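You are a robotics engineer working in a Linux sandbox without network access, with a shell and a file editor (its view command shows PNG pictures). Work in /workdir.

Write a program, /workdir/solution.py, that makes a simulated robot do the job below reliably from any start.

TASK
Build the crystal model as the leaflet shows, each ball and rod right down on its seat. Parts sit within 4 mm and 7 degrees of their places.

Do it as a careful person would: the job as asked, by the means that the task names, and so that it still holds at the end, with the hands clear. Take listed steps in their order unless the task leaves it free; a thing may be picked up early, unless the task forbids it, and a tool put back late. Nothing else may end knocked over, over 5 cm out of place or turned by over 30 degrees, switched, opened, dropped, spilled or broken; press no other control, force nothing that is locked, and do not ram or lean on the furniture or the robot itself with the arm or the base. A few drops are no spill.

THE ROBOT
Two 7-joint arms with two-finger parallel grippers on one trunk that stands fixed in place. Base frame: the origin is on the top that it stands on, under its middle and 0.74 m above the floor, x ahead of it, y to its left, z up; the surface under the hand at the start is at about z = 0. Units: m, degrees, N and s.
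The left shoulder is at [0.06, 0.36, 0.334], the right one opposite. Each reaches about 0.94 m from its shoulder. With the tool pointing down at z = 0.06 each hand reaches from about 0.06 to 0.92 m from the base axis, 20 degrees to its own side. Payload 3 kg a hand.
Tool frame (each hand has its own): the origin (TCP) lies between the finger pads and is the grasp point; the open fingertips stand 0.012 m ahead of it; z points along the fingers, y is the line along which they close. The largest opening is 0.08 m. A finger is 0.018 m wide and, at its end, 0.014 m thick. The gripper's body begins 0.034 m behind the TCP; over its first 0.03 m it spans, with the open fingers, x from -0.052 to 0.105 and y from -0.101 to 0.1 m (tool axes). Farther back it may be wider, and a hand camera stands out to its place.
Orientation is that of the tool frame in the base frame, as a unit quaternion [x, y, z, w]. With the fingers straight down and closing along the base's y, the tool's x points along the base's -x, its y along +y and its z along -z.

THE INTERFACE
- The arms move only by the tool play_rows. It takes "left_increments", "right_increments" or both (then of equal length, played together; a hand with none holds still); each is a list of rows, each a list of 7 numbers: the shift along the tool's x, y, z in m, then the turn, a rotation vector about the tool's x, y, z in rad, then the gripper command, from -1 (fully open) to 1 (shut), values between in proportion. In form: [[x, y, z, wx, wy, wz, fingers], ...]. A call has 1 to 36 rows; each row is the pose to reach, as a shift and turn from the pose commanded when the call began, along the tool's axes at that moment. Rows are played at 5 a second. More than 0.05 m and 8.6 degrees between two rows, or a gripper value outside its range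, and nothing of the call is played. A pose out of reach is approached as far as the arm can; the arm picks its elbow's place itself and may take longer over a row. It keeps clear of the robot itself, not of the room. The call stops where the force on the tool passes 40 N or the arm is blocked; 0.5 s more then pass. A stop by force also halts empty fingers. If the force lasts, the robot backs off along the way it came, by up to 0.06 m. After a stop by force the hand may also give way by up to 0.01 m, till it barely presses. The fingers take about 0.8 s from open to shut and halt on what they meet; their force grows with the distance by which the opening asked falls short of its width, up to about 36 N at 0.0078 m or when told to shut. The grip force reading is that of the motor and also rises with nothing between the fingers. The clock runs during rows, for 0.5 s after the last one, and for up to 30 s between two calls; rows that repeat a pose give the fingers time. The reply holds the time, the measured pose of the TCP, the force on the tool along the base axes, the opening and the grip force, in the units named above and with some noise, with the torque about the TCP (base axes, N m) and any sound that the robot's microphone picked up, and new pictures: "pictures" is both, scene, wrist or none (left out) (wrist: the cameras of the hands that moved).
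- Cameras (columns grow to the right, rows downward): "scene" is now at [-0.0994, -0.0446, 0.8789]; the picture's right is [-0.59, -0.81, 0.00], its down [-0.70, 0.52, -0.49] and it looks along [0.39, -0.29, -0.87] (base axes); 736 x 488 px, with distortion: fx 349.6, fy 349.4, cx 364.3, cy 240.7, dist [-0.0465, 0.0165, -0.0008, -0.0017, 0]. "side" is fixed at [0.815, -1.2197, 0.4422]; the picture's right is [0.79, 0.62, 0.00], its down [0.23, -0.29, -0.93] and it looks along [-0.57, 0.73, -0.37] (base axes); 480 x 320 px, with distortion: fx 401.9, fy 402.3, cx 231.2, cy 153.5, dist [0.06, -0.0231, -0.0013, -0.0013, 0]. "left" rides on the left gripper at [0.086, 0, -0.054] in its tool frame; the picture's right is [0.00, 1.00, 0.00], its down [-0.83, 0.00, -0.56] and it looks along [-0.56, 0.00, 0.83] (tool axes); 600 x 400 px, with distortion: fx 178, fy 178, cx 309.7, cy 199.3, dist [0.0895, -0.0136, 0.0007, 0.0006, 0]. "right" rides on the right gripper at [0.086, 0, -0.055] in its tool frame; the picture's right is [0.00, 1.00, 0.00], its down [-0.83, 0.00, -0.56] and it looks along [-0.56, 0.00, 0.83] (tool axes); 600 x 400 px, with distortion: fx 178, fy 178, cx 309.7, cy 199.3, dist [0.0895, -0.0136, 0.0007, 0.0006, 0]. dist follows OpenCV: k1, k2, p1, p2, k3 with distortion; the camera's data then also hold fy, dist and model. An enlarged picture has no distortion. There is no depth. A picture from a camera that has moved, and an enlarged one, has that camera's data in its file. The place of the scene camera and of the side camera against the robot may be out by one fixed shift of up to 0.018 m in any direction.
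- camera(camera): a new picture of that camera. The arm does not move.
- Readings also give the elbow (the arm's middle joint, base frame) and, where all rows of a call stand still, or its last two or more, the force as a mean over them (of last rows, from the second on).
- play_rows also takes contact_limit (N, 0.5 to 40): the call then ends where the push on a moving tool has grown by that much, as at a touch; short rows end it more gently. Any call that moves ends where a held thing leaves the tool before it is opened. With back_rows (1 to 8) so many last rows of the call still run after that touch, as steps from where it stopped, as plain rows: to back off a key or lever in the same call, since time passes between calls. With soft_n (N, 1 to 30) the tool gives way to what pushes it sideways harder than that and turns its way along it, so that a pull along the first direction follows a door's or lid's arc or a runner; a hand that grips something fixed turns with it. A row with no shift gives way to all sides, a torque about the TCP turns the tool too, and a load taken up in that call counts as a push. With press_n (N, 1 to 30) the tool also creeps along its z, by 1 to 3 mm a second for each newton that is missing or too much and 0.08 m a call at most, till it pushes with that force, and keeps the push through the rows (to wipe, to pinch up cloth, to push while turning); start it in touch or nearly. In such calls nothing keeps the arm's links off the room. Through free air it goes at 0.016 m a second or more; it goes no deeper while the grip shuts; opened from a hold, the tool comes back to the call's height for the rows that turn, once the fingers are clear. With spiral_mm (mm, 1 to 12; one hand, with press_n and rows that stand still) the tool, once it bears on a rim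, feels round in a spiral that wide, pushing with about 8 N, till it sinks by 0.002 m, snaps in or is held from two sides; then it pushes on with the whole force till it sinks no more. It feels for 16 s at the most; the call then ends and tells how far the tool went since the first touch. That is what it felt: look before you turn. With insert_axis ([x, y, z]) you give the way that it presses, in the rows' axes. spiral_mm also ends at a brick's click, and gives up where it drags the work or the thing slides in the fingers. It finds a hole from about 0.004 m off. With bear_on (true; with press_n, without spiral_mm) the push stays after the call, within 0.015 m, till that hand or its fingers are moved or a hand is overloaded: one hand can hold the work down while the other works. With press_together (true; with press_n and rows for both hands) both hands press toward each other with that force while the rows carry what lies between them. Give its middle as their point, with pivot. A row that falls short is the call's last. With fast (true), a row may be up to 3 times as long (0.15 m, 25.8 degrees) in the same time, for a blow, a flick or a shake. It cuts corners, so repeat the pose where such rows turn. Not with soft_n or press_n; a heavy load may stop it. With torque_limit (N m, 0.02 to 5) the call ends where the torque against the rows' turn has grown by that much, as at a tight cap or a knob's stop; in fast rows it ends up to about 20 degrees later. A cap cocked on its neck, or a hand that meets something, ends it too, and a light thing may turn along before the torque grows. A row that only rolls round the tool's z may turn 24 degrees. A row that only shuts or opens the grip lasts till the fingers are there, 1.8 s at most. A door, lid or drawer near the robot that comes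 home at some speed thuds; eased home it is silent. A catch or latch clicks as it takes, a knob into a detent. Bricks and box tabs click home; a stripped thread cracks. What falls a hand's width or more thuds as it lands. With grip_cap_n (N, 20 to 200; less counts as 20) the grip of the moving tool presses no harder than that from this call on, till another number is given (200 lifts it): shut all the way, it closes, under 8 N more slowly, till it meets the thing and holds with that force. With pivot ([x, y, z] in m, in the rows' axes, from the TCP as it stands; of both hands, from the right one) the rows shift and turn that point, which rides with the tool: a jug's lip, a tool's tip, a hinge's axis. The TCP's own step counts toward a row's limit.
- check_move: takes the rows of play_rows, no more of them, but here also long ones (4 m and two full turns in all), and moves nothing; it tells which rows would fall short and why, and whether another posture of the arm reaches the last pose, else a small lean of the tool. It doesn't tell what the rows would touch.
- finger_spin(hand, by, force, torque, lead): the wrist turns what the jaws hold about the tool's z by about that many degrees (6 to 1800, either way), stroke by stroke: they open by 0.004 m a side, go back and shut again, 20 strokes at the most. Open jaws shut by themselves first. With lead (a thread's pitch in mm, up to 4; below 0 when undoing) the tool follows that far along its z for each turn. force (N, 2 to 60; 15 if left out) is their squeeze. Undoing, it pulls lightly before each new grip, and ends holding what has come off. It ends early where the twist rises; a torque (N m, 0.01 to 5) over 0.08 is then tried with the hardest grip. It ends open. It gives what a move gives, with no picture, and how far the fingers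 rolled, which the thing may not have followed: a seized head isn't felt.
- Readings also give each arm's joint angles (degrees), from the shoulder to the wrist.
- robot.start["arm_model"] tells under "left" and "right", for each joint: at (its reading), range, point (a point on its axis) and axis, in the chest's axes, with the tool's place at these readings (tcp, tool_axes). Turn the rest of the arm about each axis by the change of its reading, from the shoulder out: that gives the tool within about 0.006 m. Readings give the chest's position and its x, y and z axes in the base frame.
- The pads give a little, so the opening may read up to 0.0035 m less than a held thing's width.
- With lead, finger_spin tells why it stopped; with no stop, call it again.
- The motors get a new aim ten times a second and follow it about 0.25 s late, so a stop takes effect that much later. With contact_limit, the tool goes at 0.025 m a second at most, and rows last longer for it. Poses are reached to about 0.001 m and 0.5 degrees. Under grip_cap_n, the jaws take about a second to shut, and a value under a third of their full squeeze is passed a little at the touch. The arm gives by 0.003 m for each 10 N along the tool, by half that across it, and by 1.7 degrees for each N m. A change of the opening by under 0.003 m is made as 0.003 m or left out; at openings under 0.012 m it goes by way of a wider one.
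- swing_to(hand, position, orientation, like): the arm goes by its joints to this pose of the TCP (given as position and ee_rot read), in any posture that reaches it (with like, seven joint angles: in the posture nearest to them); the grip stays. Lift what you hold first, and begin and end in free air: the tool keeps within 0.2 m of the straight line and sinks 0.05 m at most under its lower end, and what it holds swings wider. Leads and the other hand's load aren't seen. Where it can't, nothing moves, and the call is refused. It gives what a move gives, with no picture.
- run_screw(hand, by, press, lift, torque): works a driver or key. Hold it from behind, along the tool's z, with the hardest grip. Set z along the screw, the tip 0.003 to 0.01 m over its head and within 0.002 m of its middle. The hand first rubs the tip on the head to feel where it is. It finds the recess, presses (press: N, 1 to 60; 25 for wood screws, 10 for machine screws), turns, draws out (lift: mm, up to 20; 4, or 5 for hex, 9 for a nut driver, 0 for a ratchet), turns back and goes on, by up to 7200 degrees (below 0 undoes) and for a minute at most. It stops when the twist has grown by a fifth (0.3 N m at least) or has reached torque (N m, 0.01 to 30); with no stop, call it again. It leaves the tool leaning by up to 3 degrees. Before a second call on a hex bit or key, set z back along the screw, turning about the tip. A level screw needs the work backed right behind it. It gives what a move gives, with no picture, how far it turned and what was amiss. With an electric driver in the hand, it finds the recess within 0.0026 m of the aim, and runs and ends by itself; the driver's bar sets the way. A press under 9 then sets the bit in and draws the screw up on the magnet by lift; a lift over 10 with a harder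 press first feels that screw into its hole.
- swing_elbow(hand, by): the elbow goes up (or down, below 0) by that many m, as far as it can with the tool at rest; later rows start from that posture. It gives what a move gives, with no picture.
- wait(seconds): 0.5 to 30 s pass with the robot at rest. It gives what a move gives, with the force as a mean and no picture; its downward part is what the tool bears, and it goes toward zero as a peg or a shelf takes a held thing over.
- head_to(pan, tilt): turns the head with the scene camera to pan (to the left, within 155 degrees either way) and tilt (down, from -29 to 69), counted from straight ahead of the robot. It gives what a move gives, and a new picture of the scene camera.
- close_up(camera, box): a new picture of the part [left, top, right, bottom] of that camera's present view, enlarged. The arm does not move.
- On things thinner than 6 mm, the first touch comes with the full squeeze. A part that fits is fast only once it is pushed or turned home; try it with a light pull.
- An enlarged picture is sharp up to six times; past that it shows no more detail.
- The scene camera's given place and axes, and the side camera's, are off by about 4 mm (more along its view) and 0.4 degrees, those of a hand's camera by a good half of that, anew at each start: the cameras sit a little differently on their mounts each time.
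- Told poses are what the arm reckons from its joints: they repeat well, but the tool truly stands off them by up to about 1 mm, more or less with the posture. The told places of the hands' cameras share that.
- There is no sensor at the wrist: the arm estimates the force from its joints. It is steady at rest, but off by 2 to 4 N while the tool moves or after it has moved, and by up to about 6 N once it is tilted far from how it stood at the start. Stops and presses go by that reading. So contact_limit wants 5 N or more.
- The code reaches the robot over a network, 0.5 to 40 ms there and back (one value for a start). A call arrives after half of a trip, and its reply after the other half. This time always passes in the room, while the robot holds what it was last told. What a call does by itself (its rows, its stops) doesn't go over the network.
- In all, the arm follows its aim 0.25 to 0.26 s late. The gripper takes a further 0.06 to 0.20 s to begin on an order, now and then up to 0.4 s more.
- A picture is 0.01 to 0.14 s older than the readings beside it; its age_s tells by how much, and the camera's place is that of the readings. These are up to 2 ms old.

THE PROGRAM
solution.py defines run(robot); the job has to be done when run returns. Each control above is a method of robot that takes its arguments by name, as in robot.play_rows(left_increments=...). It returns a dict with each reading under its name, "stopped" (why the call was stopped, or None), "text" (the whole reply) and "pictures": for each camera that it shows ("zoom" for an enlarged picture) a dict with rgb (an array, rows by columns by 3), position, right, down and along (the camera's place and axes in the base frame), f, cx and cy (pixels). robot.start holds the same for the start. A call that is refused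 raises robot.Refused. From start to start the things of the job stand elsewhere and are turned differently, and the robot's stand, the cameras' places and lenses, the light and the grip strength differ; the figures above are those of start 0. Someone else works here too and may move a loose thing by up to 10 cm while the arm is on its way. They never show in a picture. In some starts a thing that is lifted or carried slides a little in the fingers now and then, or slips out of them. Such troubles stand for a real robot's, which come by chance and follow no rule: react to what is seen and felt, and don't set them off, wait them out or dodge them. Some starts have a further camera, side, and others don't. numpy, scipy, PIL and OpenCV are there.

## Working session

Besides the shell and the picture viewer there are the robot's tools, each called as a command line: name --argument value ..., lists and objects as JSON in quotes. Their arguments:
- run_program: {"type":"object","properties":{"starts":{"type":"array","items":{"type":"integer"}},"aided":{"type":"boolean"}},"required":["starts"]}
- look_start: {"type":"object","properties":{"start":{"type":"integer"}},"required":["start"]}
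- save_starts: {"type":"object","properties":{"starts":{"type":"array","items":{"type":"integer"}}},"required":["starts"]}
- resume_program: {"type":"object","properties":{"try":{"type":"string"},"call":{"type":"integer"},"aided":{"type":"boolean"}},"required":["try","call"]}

Start 0 reads:
clock: 0.0
left_position: [0.5455, -0.0096, 0.2879]
left_ee_rot: [0.0, 1.0, 0.0, 0.0]
left_force: [0.0, 0.0, 0.0]
left_moment: [0.0, 0.0, 0.0]
left_finger_gap: 0.0799
left_finger_force: 0.1
left_joint angles: [33.8, 13.0, 3.7, 108.3, -1.0, 58.8, 37.9]
left_elbow: [0.1829, 0.271, 0.624]
right_position: [0.3676, -0.382, 0.3485]
right_ee_rot: [0.003, 1.0, 0.004, 0.001]
right_force: [0.0, 0.0, 0.0]
right_moment: [0.0, 0.0, 0.0]
right_finger_gap: 0.0799
right_finger_force: 0.2
right_joint angles: [-2.3, -45.7, -1.8, 156.4, -0.9, 69.3, -2.9]
right_elbow: [-0.109, -0.3561, 0.614]
chest position: [-0.0001, -0.0002, 0.3339]
chest axes: [[1.0, 0.0, 0.0], [0.0, 1.0, 0.0], [0.0, 0.0, 1.0]]
head pan, tilt: [-36.3, 60.7]
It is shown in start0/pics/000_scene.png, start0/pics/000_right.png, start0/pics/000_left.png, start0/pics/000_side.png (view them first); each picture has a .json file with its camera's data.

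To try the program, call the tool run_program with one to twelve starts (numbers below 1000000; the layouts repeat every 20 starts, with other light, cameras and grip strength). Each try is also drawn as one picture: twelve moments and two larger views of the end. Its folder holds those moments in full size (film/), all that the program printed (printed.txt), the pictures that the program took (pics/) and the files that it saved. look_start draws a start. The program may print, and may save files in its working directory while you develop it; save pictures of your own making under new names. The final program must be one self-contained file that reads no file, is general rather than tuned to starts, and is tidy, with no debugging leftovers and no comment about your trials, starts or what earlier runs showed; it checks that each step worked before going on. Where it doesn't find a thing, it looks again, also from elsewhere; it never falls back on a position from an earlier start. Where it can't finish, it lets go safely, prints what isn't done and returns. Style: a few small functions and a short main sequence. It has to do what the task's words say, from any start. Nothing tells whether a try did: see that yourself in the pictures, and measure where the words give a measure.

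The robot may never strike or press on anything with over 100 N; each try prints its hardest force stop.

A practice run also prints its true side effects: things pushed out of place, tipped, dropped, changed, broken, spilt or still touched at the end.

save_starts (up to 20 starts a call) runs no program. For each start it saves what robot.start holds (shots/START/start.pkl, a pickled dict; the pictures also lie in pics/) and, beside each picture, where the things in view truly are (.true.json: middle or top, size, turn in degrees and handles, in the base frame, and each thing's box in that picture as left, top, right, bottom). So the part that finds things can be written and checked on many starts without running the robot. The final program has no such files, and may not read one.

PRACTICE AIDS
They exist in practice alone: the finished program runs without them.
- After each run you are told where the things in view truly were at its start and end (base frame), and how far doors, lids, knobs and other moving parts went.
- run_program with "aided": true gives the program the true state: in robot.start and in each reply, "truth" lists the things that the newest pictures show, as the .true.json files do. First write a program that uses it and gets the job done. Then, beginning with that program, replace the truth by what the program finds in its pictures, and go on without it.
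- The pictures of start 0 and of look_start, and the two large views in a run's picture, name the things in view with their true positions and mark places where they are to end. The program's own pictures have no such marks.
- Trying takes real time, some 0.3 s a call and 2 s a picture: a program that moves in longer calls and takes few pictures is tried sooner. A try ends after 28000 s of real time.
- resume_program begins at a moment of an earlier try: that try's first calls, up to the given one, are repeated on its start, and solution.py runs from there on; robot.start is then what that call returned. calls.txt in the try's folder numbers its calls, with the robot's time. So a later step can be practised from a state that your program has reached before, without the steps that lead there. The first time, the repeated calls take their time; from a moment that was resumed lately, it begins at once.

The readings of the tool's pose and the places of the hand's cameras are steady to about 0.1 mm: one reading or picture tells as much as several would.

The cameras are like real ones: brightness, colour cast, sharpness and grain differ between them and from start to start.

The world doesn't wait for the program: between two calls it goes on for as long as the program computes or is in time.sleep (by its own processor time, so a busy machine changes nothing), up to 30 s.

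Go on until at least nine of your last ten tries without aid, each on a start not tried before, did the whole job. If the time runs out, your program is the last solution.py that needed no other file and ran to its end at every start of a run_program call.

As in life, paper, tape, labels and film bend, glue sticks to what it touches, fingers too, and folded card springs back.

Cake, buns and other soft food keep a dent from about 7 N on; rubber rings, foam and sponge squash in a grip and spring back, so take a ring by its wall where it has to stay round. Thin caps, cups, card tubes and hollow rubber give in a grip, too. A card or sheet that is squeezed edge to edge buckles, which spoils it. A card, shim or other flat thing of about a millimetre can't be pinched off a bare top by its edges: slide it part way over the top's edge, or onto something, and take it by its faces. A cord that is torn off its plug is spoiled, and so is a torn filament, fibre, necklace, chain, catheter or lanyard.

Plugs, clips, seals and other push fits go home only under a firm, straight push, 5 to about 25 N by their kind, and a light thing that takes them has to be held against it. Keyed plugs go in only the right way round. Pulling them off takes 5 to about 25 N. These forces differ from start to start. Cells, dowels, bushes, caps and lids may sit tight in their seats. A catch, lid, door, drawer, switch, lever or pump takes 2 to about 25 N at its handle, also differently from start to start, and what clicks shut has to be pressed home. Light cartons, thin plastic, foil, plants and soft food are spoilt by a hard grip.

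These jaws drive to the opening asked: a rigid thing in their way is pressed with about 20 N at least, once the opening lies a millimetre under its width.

```bash
cd /workdir; ls -laR . | head -60; cat start0/pics/*.json; nproc; free -g; python3 -c "import cv2, scipy, numpy, sys; print(sys.version, cv2.__version__, scipy.__version__, numpy.__version__)"
```

```text
.:
total 16
drwxr-xr-x  4 agent agent 4096 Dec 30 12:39 .
drwxr-xr-x 22 root  root  4096 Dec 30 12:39 ..
drwxr-xr-x  2 agent agent 4096 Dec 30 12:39 pics
drwxr-xr-x  3 agent agent 4096 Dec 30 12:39 start0

./pics:
total 8
drwxr-xr-x 2 agent agent 4096 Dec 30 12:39 .
drwxr-xr-x 4 agent agent 4096 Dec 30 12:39 ..

./start0:
total 12
drwxr-xr-x 3 agent agent 4096 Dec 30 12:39 .
drwxr-xr-x 4 agent agent 4096 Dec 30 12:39 ..
drwxr-xr-x 2 agent agent 4096 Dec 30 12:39 pics

./start0/pics:
total 1352
drwxr-xr-x 2 agent agent   4096 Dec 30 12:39 .
drwxr-xr-x 3 agent agent   4096 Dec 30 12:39 ..
-rw-r--r-- 1 agent agent    270 Jan  1  1970 000_left.json
-rw-r--r-- 1 agent agent 249602 Jan  1  1970 000_left.png
-rw-r--r-- 1 agent agent    273 Jan  1  1970 000_right.json
-rw-r--r-- 1 agent agent 307494 Jan  1  1970 000_right.png
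-rw-r--r-- 1 agent agent    280 Jan  1  1970 000_scene.json
-rw-r--r-- 1 agent agent 550453 Jan  1  1970 000_scene.png
-rw-r--r-- 1 agent agent    275 Jan  1  1970 000_side.json
-rw-r--r-- 1 agent agent 244019 Jan  1  1970 000_side.png
{"position": [0.4607, -0.0093, 0.342], "right": [-0.0005, 1.0, 0.0], "down": [0.8266, 0.0004, 0.5628], "along": [0.5628, 0.0003, -0.8266], "f": 178.0, "cx": 309.7, "cy": 199.3, "fy": 178.0, "dist": [0.0895, -0.0136, 0.0007, 0.0006, 0], "model": "radial", "age_s": 0.046}{"position": [0.2817, -0.3815, 0.4037], "right": [0.0034, 1.0, 0.007], "down": [0.8257, -0.0066, 0.5642], "along": [0.5642, 0.0039, -0.8257], "f": 178.0, "cx": 309.7, "cy": 199.3, "fy": 178.0, "dist": [0.0895, -0.0136, 0.0007, 0.0006, 0], "model": "radial", "age_s": 0.024}{"position": [-0.0994, -0.0446, 0.8789], "right": [-0.5927, -0.8054, 0.0], "down": [-0.7024, 0.5168, -0.4894], "along": [0.3942, -0.2901, -0.872], "f": 349.6, "cx": 364.3, "cy": 240.7, "fy": 349.4, "dist": [-0.0465, 0.0165, -0.0008, -0.0017, 0], "model": "radial", "age_s": 0.024}{"position": [0.815, -1.2197, 0.4422], "right": [0.7872, 0.6167, 0.0], "down": [0.2261, -0.2886, -0.9304], "along": [-0.5738, 0.7324, -0.3666], "f": 401.9, "cx": 231.2, "cy": 153.5, "fy": 402.3, "dist": [0.06, -0.0231, -0.0013, -0.0013, 0], "model": "radial", "age_s": 0.074}2
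               total        used        free      shared  buff/cache   available
Mem:               3           0           3           0           0           3
Swap:              0           0           0
3.13.15 (main, Aug  5 2026, 12:25:43) [GCC 15.3.0] 4.12.0 1.16.1 2.3.5
```

View /workdir/start0/pics/000_scene.png

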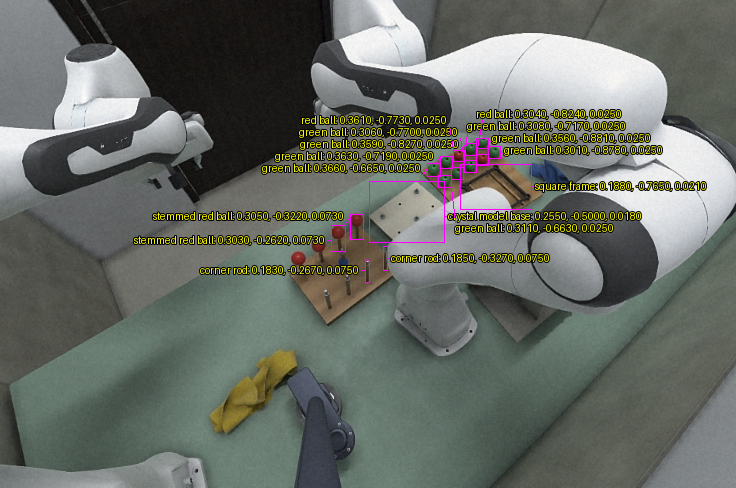

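View /workdir/start0/pics/000_right.png

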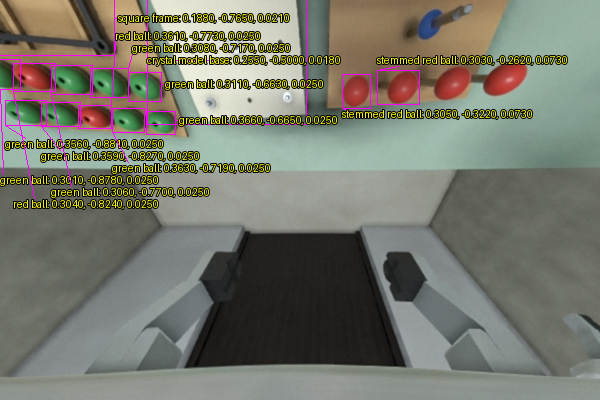

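View /workdir/start0/pics/000_left.png

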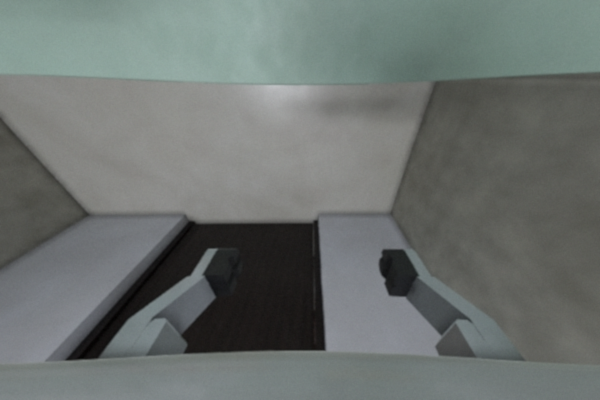

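View /workdir/start0/pics/000_side.png

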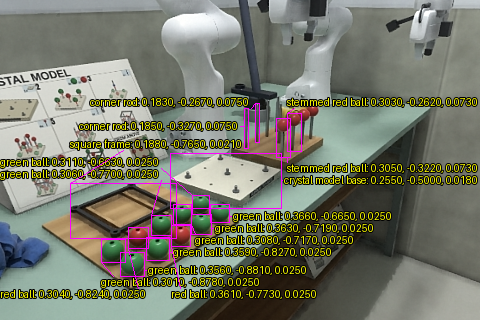

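save_starts --starts '[0,1,2,3,4,5,6,7,8,9,10,11,12,13,14,15,16,17,18,19]'

```text
shots/0: start.pkl, pics/000_scene.true.json, pics/000_right.true.json, pics/000_left.true.json, pics/000_side.true.json
shots/1: start.pkl, pics/000_scene.true.json, pics/000_right.true.json, pics/000_left.true.json, pics/000_side.true.json
shots/2: start.pkl, pics/000_scene.true.json, pics/000_right.true.json, pics/000_left.true.json, pics/000_side.true.json
shots/3: start.pkl, pics/000_scene.true.json, pics/000_right.true.json, pics/000_left.true.json, pics/000_side.true.json
shots/4: start.pkl, pics/000_scene.true.json, pics/000_right.true.json, pics/000_left.true.json, pics/000_side.true.json
shots/5: start.pkl, pics/000_scene.true.json, pics/000_right.true.json, pics/000_left.true.json, pics/000_side.true.json
shots/6: start.pkl, pics/000_scene.true.json, pics/000_right.true.json, pics/000_left.true.json, pics/000_side.true.json
shots/7: start.pkl, pics/000_scene.true.json, pics/000_right.true.json, pics/000_left.true.json, pics/000_side.true.json
shots/8: start.pkl, pics/000_scene.true.json, pics/000_right.true.json, pics/000_left.true.json, pics/000_side.true.json
shots/9: start.pkl, pics/000_scene.true.json, pics/000_right.true.json, pics/000_left.true.json, pics/000_side.true.json
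shots/10: start.pkl, pics/000_scene.true.json, pics/000_right.true.json, pics/000_left.true.json, pics/000_side.true.json
shots/11: start.pkl, pics/000_scene.true.json, pics/000_right.true.json, pics/000_left.true.json, pics/000_side.true.json
shots/12: start.pkl, pics/000_scene.true.json, pics/000_right.true.json, pics/000_left.true.json, pics/000_side.true.json
shots/13: start.pkl, pics/000_scene.true.json, pics/000_right.true.json, pics/000_left.true.json, pics/000_side.true.json
shots/14: start.pkl, pics/000_scene.true.json, pics/000_right.true.json, pics/000_left.true.json, pics/000_side.true.json
shots/15: start.pkl, pics/000_scene.true.json, pics/000_right.true.json, pics/000_left.true.json, pics/000_side.true.json
shots/16: start.pkl, pics/000_scene.true.json, pics/000_right.true.json, pics/000_left.true.json, pics/000_side.true.json
shots/17: start.pkl, pics/000_scene.true.json, pics/000_right.true.json, pics/000_left.true.json, pics/000_side.true.json
shots/18: start.pkl, pics/000_scene.true.json, pics/000_right.true.json, pics/000_left.true.json, pics/000_side.true.json
shots/19: start.pkl, pics/000_scene.true.json, pics/000_right.true.json, pics/000_left.true.json, pics/000_side.true.json
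```

```bash
cd /workdir; ls -R . | head -80
```

```text
.:
pics
shots
start0

./pics:

./shots:
0
1
10
11
12
13
14
15
16
17
18
19
2
3
4
5
6
7
8
9

./shots/0:
pics
start.pkl

./shots/0/pics:
000_left.json
000_left.png
000_left.true.json
000_right.json
000_right.png
000_right.true.json
000_scene.json
000_scene.png
000_scene.true.json
000_side.json
000_side.png
000_side.true.json

./shots/1:
pics
start.pkl

./shots/1/pics:
000_left.json
000_left.png
000_left.true.json
000_right.json
000_right.png
000_right.true.json
000_scene.json
000_scene.png
000_scene.true.json
000_side.json
000_side.png
000_side.true.json

./shots/10:
pics
start.pkl

./shots/10/pics:
000_left.json
000_left.png
000_left.true.json
000_right.json
000_right.png
000_right.true.json
000_scene.json
000_scene.png
000_scene.true.json
000_side.json
```

```bash
cd /workdir; cat shots/0/pics/000_scene.true.json; echo; echo; cat shots/0/pics/000_side.true.json; echo; python3 -c "
import pickle
d=pickle.load(open('shots/0/start.pkl','rb'))
for k,v in d.items():
    if k=='pictures':
        for c,p in v.items(): print(c,{a:(b if a!='rgb' else b.shape) for a,b in p.items()})
    else: print(k,':',v)
"
```

```text
{"time_s": 0.0, "things": [{"name": "crystal model base", "centre": [0.255, -0.5, 0.018], "size": [0.2, 0.2, 0.036], "yaw": 95.0, "tilt": 0, "foot_top_z": [0.0, 0.036], "box": [369, 181, 444, 242]}, {"name": "green ball", "centre": [0.356, -0.881, 0.025], "size": [0.038, 0.038, 0.033], "yaw": 87.0, "tilt": 0, "foot_top_z": [0.008, 0.041], "box": [476, 138, 488, 148]}, {"name": "green ball", "centre": [0.359, -0.827, 0.025], "size": [0.038, 0.038, 0.033], "yaw": 87.0, "tilt": 0, "foot_top_z": [0.008, 0.041], "box": [465, 143, 476, 155]}, {"name": "green ball", "centre": [0.363, -0.719, 0.025], "size": [0.038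, 0.038, 0.033], "yaw": 87.0, "tilt": 0, "foot_top_z": [0.008, 0.041], "box": [440, 156, 452, 168]}, {"name": "green ball", "centre": [0.366, -0.665, 0.025], "size": [0.038, 0.038, 0.033], "yaw": 87.0, "tilt": 0, "foot_top_z": [0.008, 0.041], "box": [427, 163, 440, 176]}, {"name": "green ball", "centre": [0.301, -0.878, 0.025], "size": [0.038, 0.038, 0.033], "yaw": 87.0, "tilt": 0, "foot_top_z": [0.008, 0.041], "box": [488, 146, 500, 158]}, {"name": "green ball", "centre": [0.306, -0.77, 0.025], "size": [0.038, 0.038, 0.033], "yaw": 87.0, "tilt": 0, "foot_top_z": [0.008, 0.041], "box": [464, 160, 476, 172]}, {"name": "green ball", "centre": [0.308, -0.717, 0.025], "size": [0.038, 0.038, 0.033], "yaw": 87.0, "tilt": 0, "foot_top_z": [0.008, 0.041], "box": [451, 167, 463, 179]}, {"name": "green ball", "centre": [0.311, -0.663, 0.025], "size": [0.038, 0.038, 0.033], "yaw": 87.0, "tilt": 0, "foot_top_z": [0.008, 0.041], "box": [438, 175, 451, 187]}, {"name": "red ball", "centre": [0.361, -0.773, 0.025], "size": [0.036, 0.036, 0.033], "yaw": 87.0, "tilt": 0, "foot_top_z": [0.008, 0.041], "box": [453, 150, 464, 161]}, {"name": "red ball", "centre": [0.304, -0.824, 0.025], "size": [0.036, 0.036, 0.033], "yaw": 87.0, "tilt": 0, "foot_top_z": [0.008, 0.041], "box": [476, 154, 488, 165]}, {"name": "square frame", "centre": [0.188, -0.765, 0.021], "size": [0.159, 0.159, 0.008], "yaw": 87.0, "tilt": 0, "foot_top_z": [0.017, 0.025], "box": [460, 164, 531, 209]}, {"name": "stemmed red ball", "centre": [0.305, -0.322, 0.073], "size": [0.036, 0.036, 0.119], "yaw": 92.0, "tilt": 0, "foot_top_z": [0.013, 0.132], "box": [350, 214, 363, 239]}, {"name": "corner rod", "centre": [0.185, -0.327, 0.075], "size": [0.01, 0.01, 0.135], "yaw": 92.0, "tilt": 0, "foot_top_z": [0.007, 0.142], "box": [383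, 246, 387, 270]}, {"name": "stemmed red ball", "centre": [0.303, -0.262, 0.073], "size": [0.036, 0.036, 0.119], "yaw": 92.0, "tilt": 0, "foot_top_z": [0.013, 0.132], "box": [331, 225, 345, 251]}, {"name": "corner rod", "centre": [0.183, -0.267, 0.075], "size": [0.01, 0.01, 0.135], "yaw": 92.0, "tilt": 0, "foot_top_z": [0.007, 0.142], "box": [365, 260, 369, 282]}]}

{"time_s": 0.0, "things": [{"name": "crystal model base", "centre": [0.255, -0.5, 0.018], "size": [0.2, 0.2, 0.036], "yaw": 95.0, "tilt": 0, "foot_top_z": [0.0, 0.036], "box": [170, 153, 281, 208]}, {"name": "green ball", "centre": [0.356, -0.881, 0.025], "size": [0.038, 0.038, 0.033], "yaw": 87.0, "tilt": 0, "foot_top_z": [0.008, 0.041], "box": [120, 252, 144, 276]}, {"name": "green ball", "centre": [0.359, -0.827, 0.025], "size": [0.038, 0.038, 0.033], "yaw": 87.0, "tilt": 0, "foot_top_z": [0.008, 0.041], "box": [146, 237, 169, 260]}, {"name": "green ball", "centre": [0.363, -0.719, 0.025], "size": [0.038, 0.038, 0.033], "yaw": 87.0, "tilt": 0, "foot_top_z": [0.008, 0.041], "box": [191, 214, 211, 234]}, {"name": "green ball", "centre": [0.366, -0.665, 0.025], "size": [0.038, 0.038, 0.033], "yaw": 87.0, "tilt": 0, "foot_top_z": [0.008, 0.041], "box": [210, 204, 229, 222]}, {"name": "green ball", "centre": [0.301, -0.878, 0.025], "size": [0.038, 0.038, 0.033], "yaw": 87.0, "tilt": 0, "foot_top_z": [0.008, 0.041], "box": [101, 239, 125, 262]}, {"name": "green ball", "centre": [0.306, -0.77, 0.025], "size": [0.038, 0.038, 0.033], "yaw": 87.0, "tilt": 0, "foot_top_z": [0.008, 0.041], "box": [151, 215, 171, 235]}, {"name": "green ball", "centre": [0.308, -0.717, 0.025], "size": [0.038, 0.038, 0.033], "yaw": 87.0, "tilt": 0, "foot_top_z": [0.008, 0.041], "box": [173, 204, 191, 224]}, {"name": "green ball", "centre":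 [0.311, -0.663, 0.025], "size": [0.038, 0.038, 0.033], "yaw": 87.0, "tilt": 0, "foot_top_z": [0.008, 0.041], "box": [192, 195, 209, 214]}, {"name": "red ball", "centre": [0.361, -0.773, 0.025], "size": [0.036, 0.036, 0.033], "yaw": 87.0, "tilt": 0, "foot_top_z": [0.008, 0.041], "box": [171, 225, 190, 246]}, {"name": "red ball", "centre": [0.304, -0.824, 0.025], "size": [0.036, 0.036, 0.033], "yaw": 87.0, "tilt": 0, "foot_top_z": [0.008, 0.041], "box": [128, 227, 148, 248]}, {"name": "square frame", "centre": [0.188, -0.765, 0.021], "size": [0.159, 0.159, 0.008], "yaw": 87.0, "tilt": 0, "foot_top_z": [0.017, 0.025], "box": [70, 183, 176, 238]}, {"name": "stemmed red ball", "centre": [0.305, -0.322, 0.073], "size": [0.036, 0.036, 0.119], "yaw": 92.0, "tilt": 0, "foot_top_z": [0.013, 0.132], "box": [276, 118, 290, 157]}, {"name": "corner rod", "centre": [0.185, -0.327, 0.075], "size": [0.01, 0.01, 0.135], "yaw": 92.0, "tilt": 0, "foot_top_z": [0.007, 0.142], "box": [244, 108, 248, 148]}, {"name": "stemmed red ball", "centre": [0.303, -0.262, 0.073], "size": [0.036, 0.036, 0.119], "yaw": 92.0, "tilt": 0, "foot_top_z": [0.013, 0.132], "box": [287, 113, 301, 151]}, {"name": "corner rod", "centre": [0.183, -0.267, 0.075], "size": [0.01, 0.01, 0.135], "yaw": 92.0, "tilt": 0, "foot_top_z": [0.007, 0.142], "box": [255, 103, 259, 142]}]}
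stopped : None
text : clock: 0.0
left_position: [0.5455, -0.0096, 0.2879]
left_ee_rot: [0.0, 1.0, 0.0, 0.0]
left_force: [0.0, 0.0, 0.0]
left_moment: [0.0, 0.0, 0.0]
left_finger_gap: 0.0799
left_finger_force: 0.1
left_joint angles: [33.8, 13.0, 3.7, 108.3, -1.0, 58.8, 37.9]
left_elbow: [0.1829, 0.271, 0.624]
right_position: [0.3676, -0.382, 0.3485]
right_ee_rot: [0.003, 1.0, 0.004, 0.001]
right_force: [0.0, 0.0, 0.0]
right_moment: [0.0, 0.0, 0.0]
right_finger_gap: 0.0799
right_finger_force: 0.2
right_joint angles: [-2.3, -45.7, -1.8, 156.4, -0.9, 69.3, -2.9]
right_elbow: [-0.109, -0.3561, 0.614]
chest position: [-0.0001, -0.0002, 0.3339]
chest axes: [[1.0, 0.0, 0.0], [0.0, 1.0, 0.0], [0.0, 0.0, 1.0]]
head pan, tilt: [-36.3, 60.7]
clock : 0.0
left_position : [0.5455, -0.0096, 0.2879]
left_ee_rot : [0.0, 1.0, 0.0, 0.0]
left_force : [0.0, 0.0, 0.0]
left_moment : [0.0, 0.0, 0.0]
left_finger_gap : 0.0799
left_finger_force : 0.1
left_joint angles : [33.8, 13.0, 3.7, 108.3, -1.0, 58.8, 37.9]
left_elbow : [0.1829, 0.271, 0.624]
right_position : [0.3676, -0.382, 0.3485]
right_ee_rot : [0.003, 1.0, 0.004, 0.001]
right_force : [0.0, 0.0, 0.0]
right_moment : [0.0, 0.0, 0.0]
right_finger_gap : 0.0799
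right_finger_force : 0.2
right_joint angles : [-2.3, -45.7, -1.8, 156.4, -0.9, 69.3, -2.9]
right_elbow : [-0.109, -0.3561, 0.614]
chest position : [-0.0001, -0.0002, 0.3339]
chest axes : [[1.0, 0.0, 0.0], [0.0, 1.0, 0.0], [0.0, 0.0, 1.0]]
head pan, tilt : [-36.3, 60.7]
scene {'position': array([-0.0994, -0.0446,  0.8789]), 'right': array([-0.5927, -0.8054,  0.    ]), 'down': array([-0.7024,  0.5168, -0.4894]), 'along': array([ 0.3942, -0.2901, -0.872 ]), 'f': 349.6, 'cx': 364.3, 'cy': 240.7, 'fy': 349.4, 'dist': array([-0.0465,  0.0165, -0.0008, -0.0017,  0.    ]), 'model': 'radial', 'age_s': 0.024, 'rgb': (488, 736, 3)}
right {'position': array([ 0.2817, -0.3815,  0.4037]), 'right': array([0.0034, 1.    , 0.007 ]), 'down': array([ 0.8257, -0.0066,  0.5642]), 'along': array([ 0.5642,  0.0039, -0.8257]), 'f': 178.0, 'cx': 309.7, 'cy': 199.3, 'fy': 178.0, 'dist': array([ 0.0895, -0.0136,  0.0007,  0.0006,  0.    ]), 'model': 'radial', 'age_s': 0.024, 'rgb': (400, 600, 3)}
left {'position': array([ 0.4607, -0.0093,  0.342 ]), 'right': array([-5.e-04,  1.e+00,  0.e+00]), 'down': array([8.266e-01, 4.000e-04, 5.628e-01]), 'along': array([ 5.628e-01,  3.000e-04, -8.266e-01]), 'f': 178.0, 'cx': 309.7, 'cy': 199.3, 'fy': 178.0, 'dist': array([ 0.0895, -0.0136,  0.0007,  0.0006,  0.    ]), 'model': 'radial', 'age_s': 0.046, 'rgb': (400, 600, 3)}
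side {'position': array([ 0.815 , -1.2197,  0.4422]), 'right': array([0.7872, 0.6167, 0.    ]), 'down': array([ 0.2261, -0.2886, -0.9304]), 'along': array([-0.5738,  0.7324, -0.3666]), 'f': 401.9, 'cx': 231.2, 'cy': 153.5, 'fy': 402.3, 'dist': array([ 0.06  , -0.0231, -0.0013, -0.0013,  0.    ]), 'model': 'radial', 'age_s': 0.074, 'rgb': (320, 480, 3)}
arm_model : {'left': {'at': [33.82, 12.96, 3.7, 108.31, -0.99, 58.77, 37.9], 'range': [[-164.0, 164.0], [-99.0, 99.0], [-164.0, 164.0], [6.0, 174.0], [-164.0, 164.0], [-33.0, 179.0], [-209.0, 119.0]], 'point': [[0.06, 0.36, 0.0], [0.06, 0.36, 0.0], [0.1189, 0.3205, 0.308], [0.1826, 0.2715, 0.2895], [0.4761, 0.0444, 0.1609], [0.4761, 0.0444, 0.1609], [0.5455, -0.0096, 0.0539]], 'axis': [[0.0, 0.0, -1.0], [0.5566, 0.8308, 0.0], [-0.1864, 0.1249, -0.9745], [0.6077, 0.794, -0.0145], [-0.6744, 0.5256, 0.5186], [0.6149, 0.7886, 0.0003], [-0.0001, -0.0003, 1.0]], 'slides': [False, False, False, False, False, False, False], 'tcp': [0.5455, -0.0096, -0.0461], 'tool_axes': [[-1.0, 0.0008, -0.0001], [0.0008, 1.0, 0.0003], [0.0001, 0.0003, -1.0]]}, 'right': {'at': [-2.29, -45.71, -1.78, 156.36, -0.94, 69.27, -2.93], 'range': [[-164.0, 164.0], [-99.0, 99.0], [-164.0, 164.0], [6.0, 174.0], [-164.0, 164.0], [-33.0, 179.0], [-209.0, 119.0]], 'point': [[0.06, -0.36, 0.0], [0.06, -0.36, 0.0], [-0.166, -0.3509, 0.2207], [-0.1086, -0.3558, 0.2797], [0.2792, -0.3785, 0.2214], [0.2792, -0.3785, 0.2214], [0.3672, -0.3827, 0.1145]], 'axis': [[0.0, 0.0, 1.0], [0.04, 0.9992, 0.0], [-0.7152, 0.0287, 0.6983], [0.0618, 0.9978, 0.0223], [0.9344, -0.0499, -0.3528], [0.056, 0.9984, 0.0069], [0.0017, 0.0068, -1.0]], 'slides': [False, False, False, False, False, False, False], 'tcp': [0.3674, -0.382, 0.0145], 'tool_axes': [[-1.0, 0.0049, -0.0017], [0.0049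, 1.0, 0.0068], [0.0017, 0.0068, -1.0]]}}
```

```bash
cd /workdir; mkdir -p tmp; python3 -c "
import cv2, numpy as np
for cam,sc in (('scene',0.6),('side',0.9)):
  for part in range(2):
    ims=[]
    for i in range(part*10,part*10+10):
        im=cv2.imread(f'shots/{i}/pics/000_{cam}.png')
        if im is None: im=np.zeros((320,480,3),np.uint8)
        im=cv2.resize(im,(480,320))
        cv2.putText(im,str(i),(5,25),0,0.9,(0,255,255),2)
        ims.append(im)
    ims+= [ims[0]*0]*2
    cv2.imwrite(f'tmp/all_{cam}_{part}.png',np.vstack([np.hstack(ims[r*4:r*4+4]) for r in range(3)]))
"
```

```text
(no output)
```

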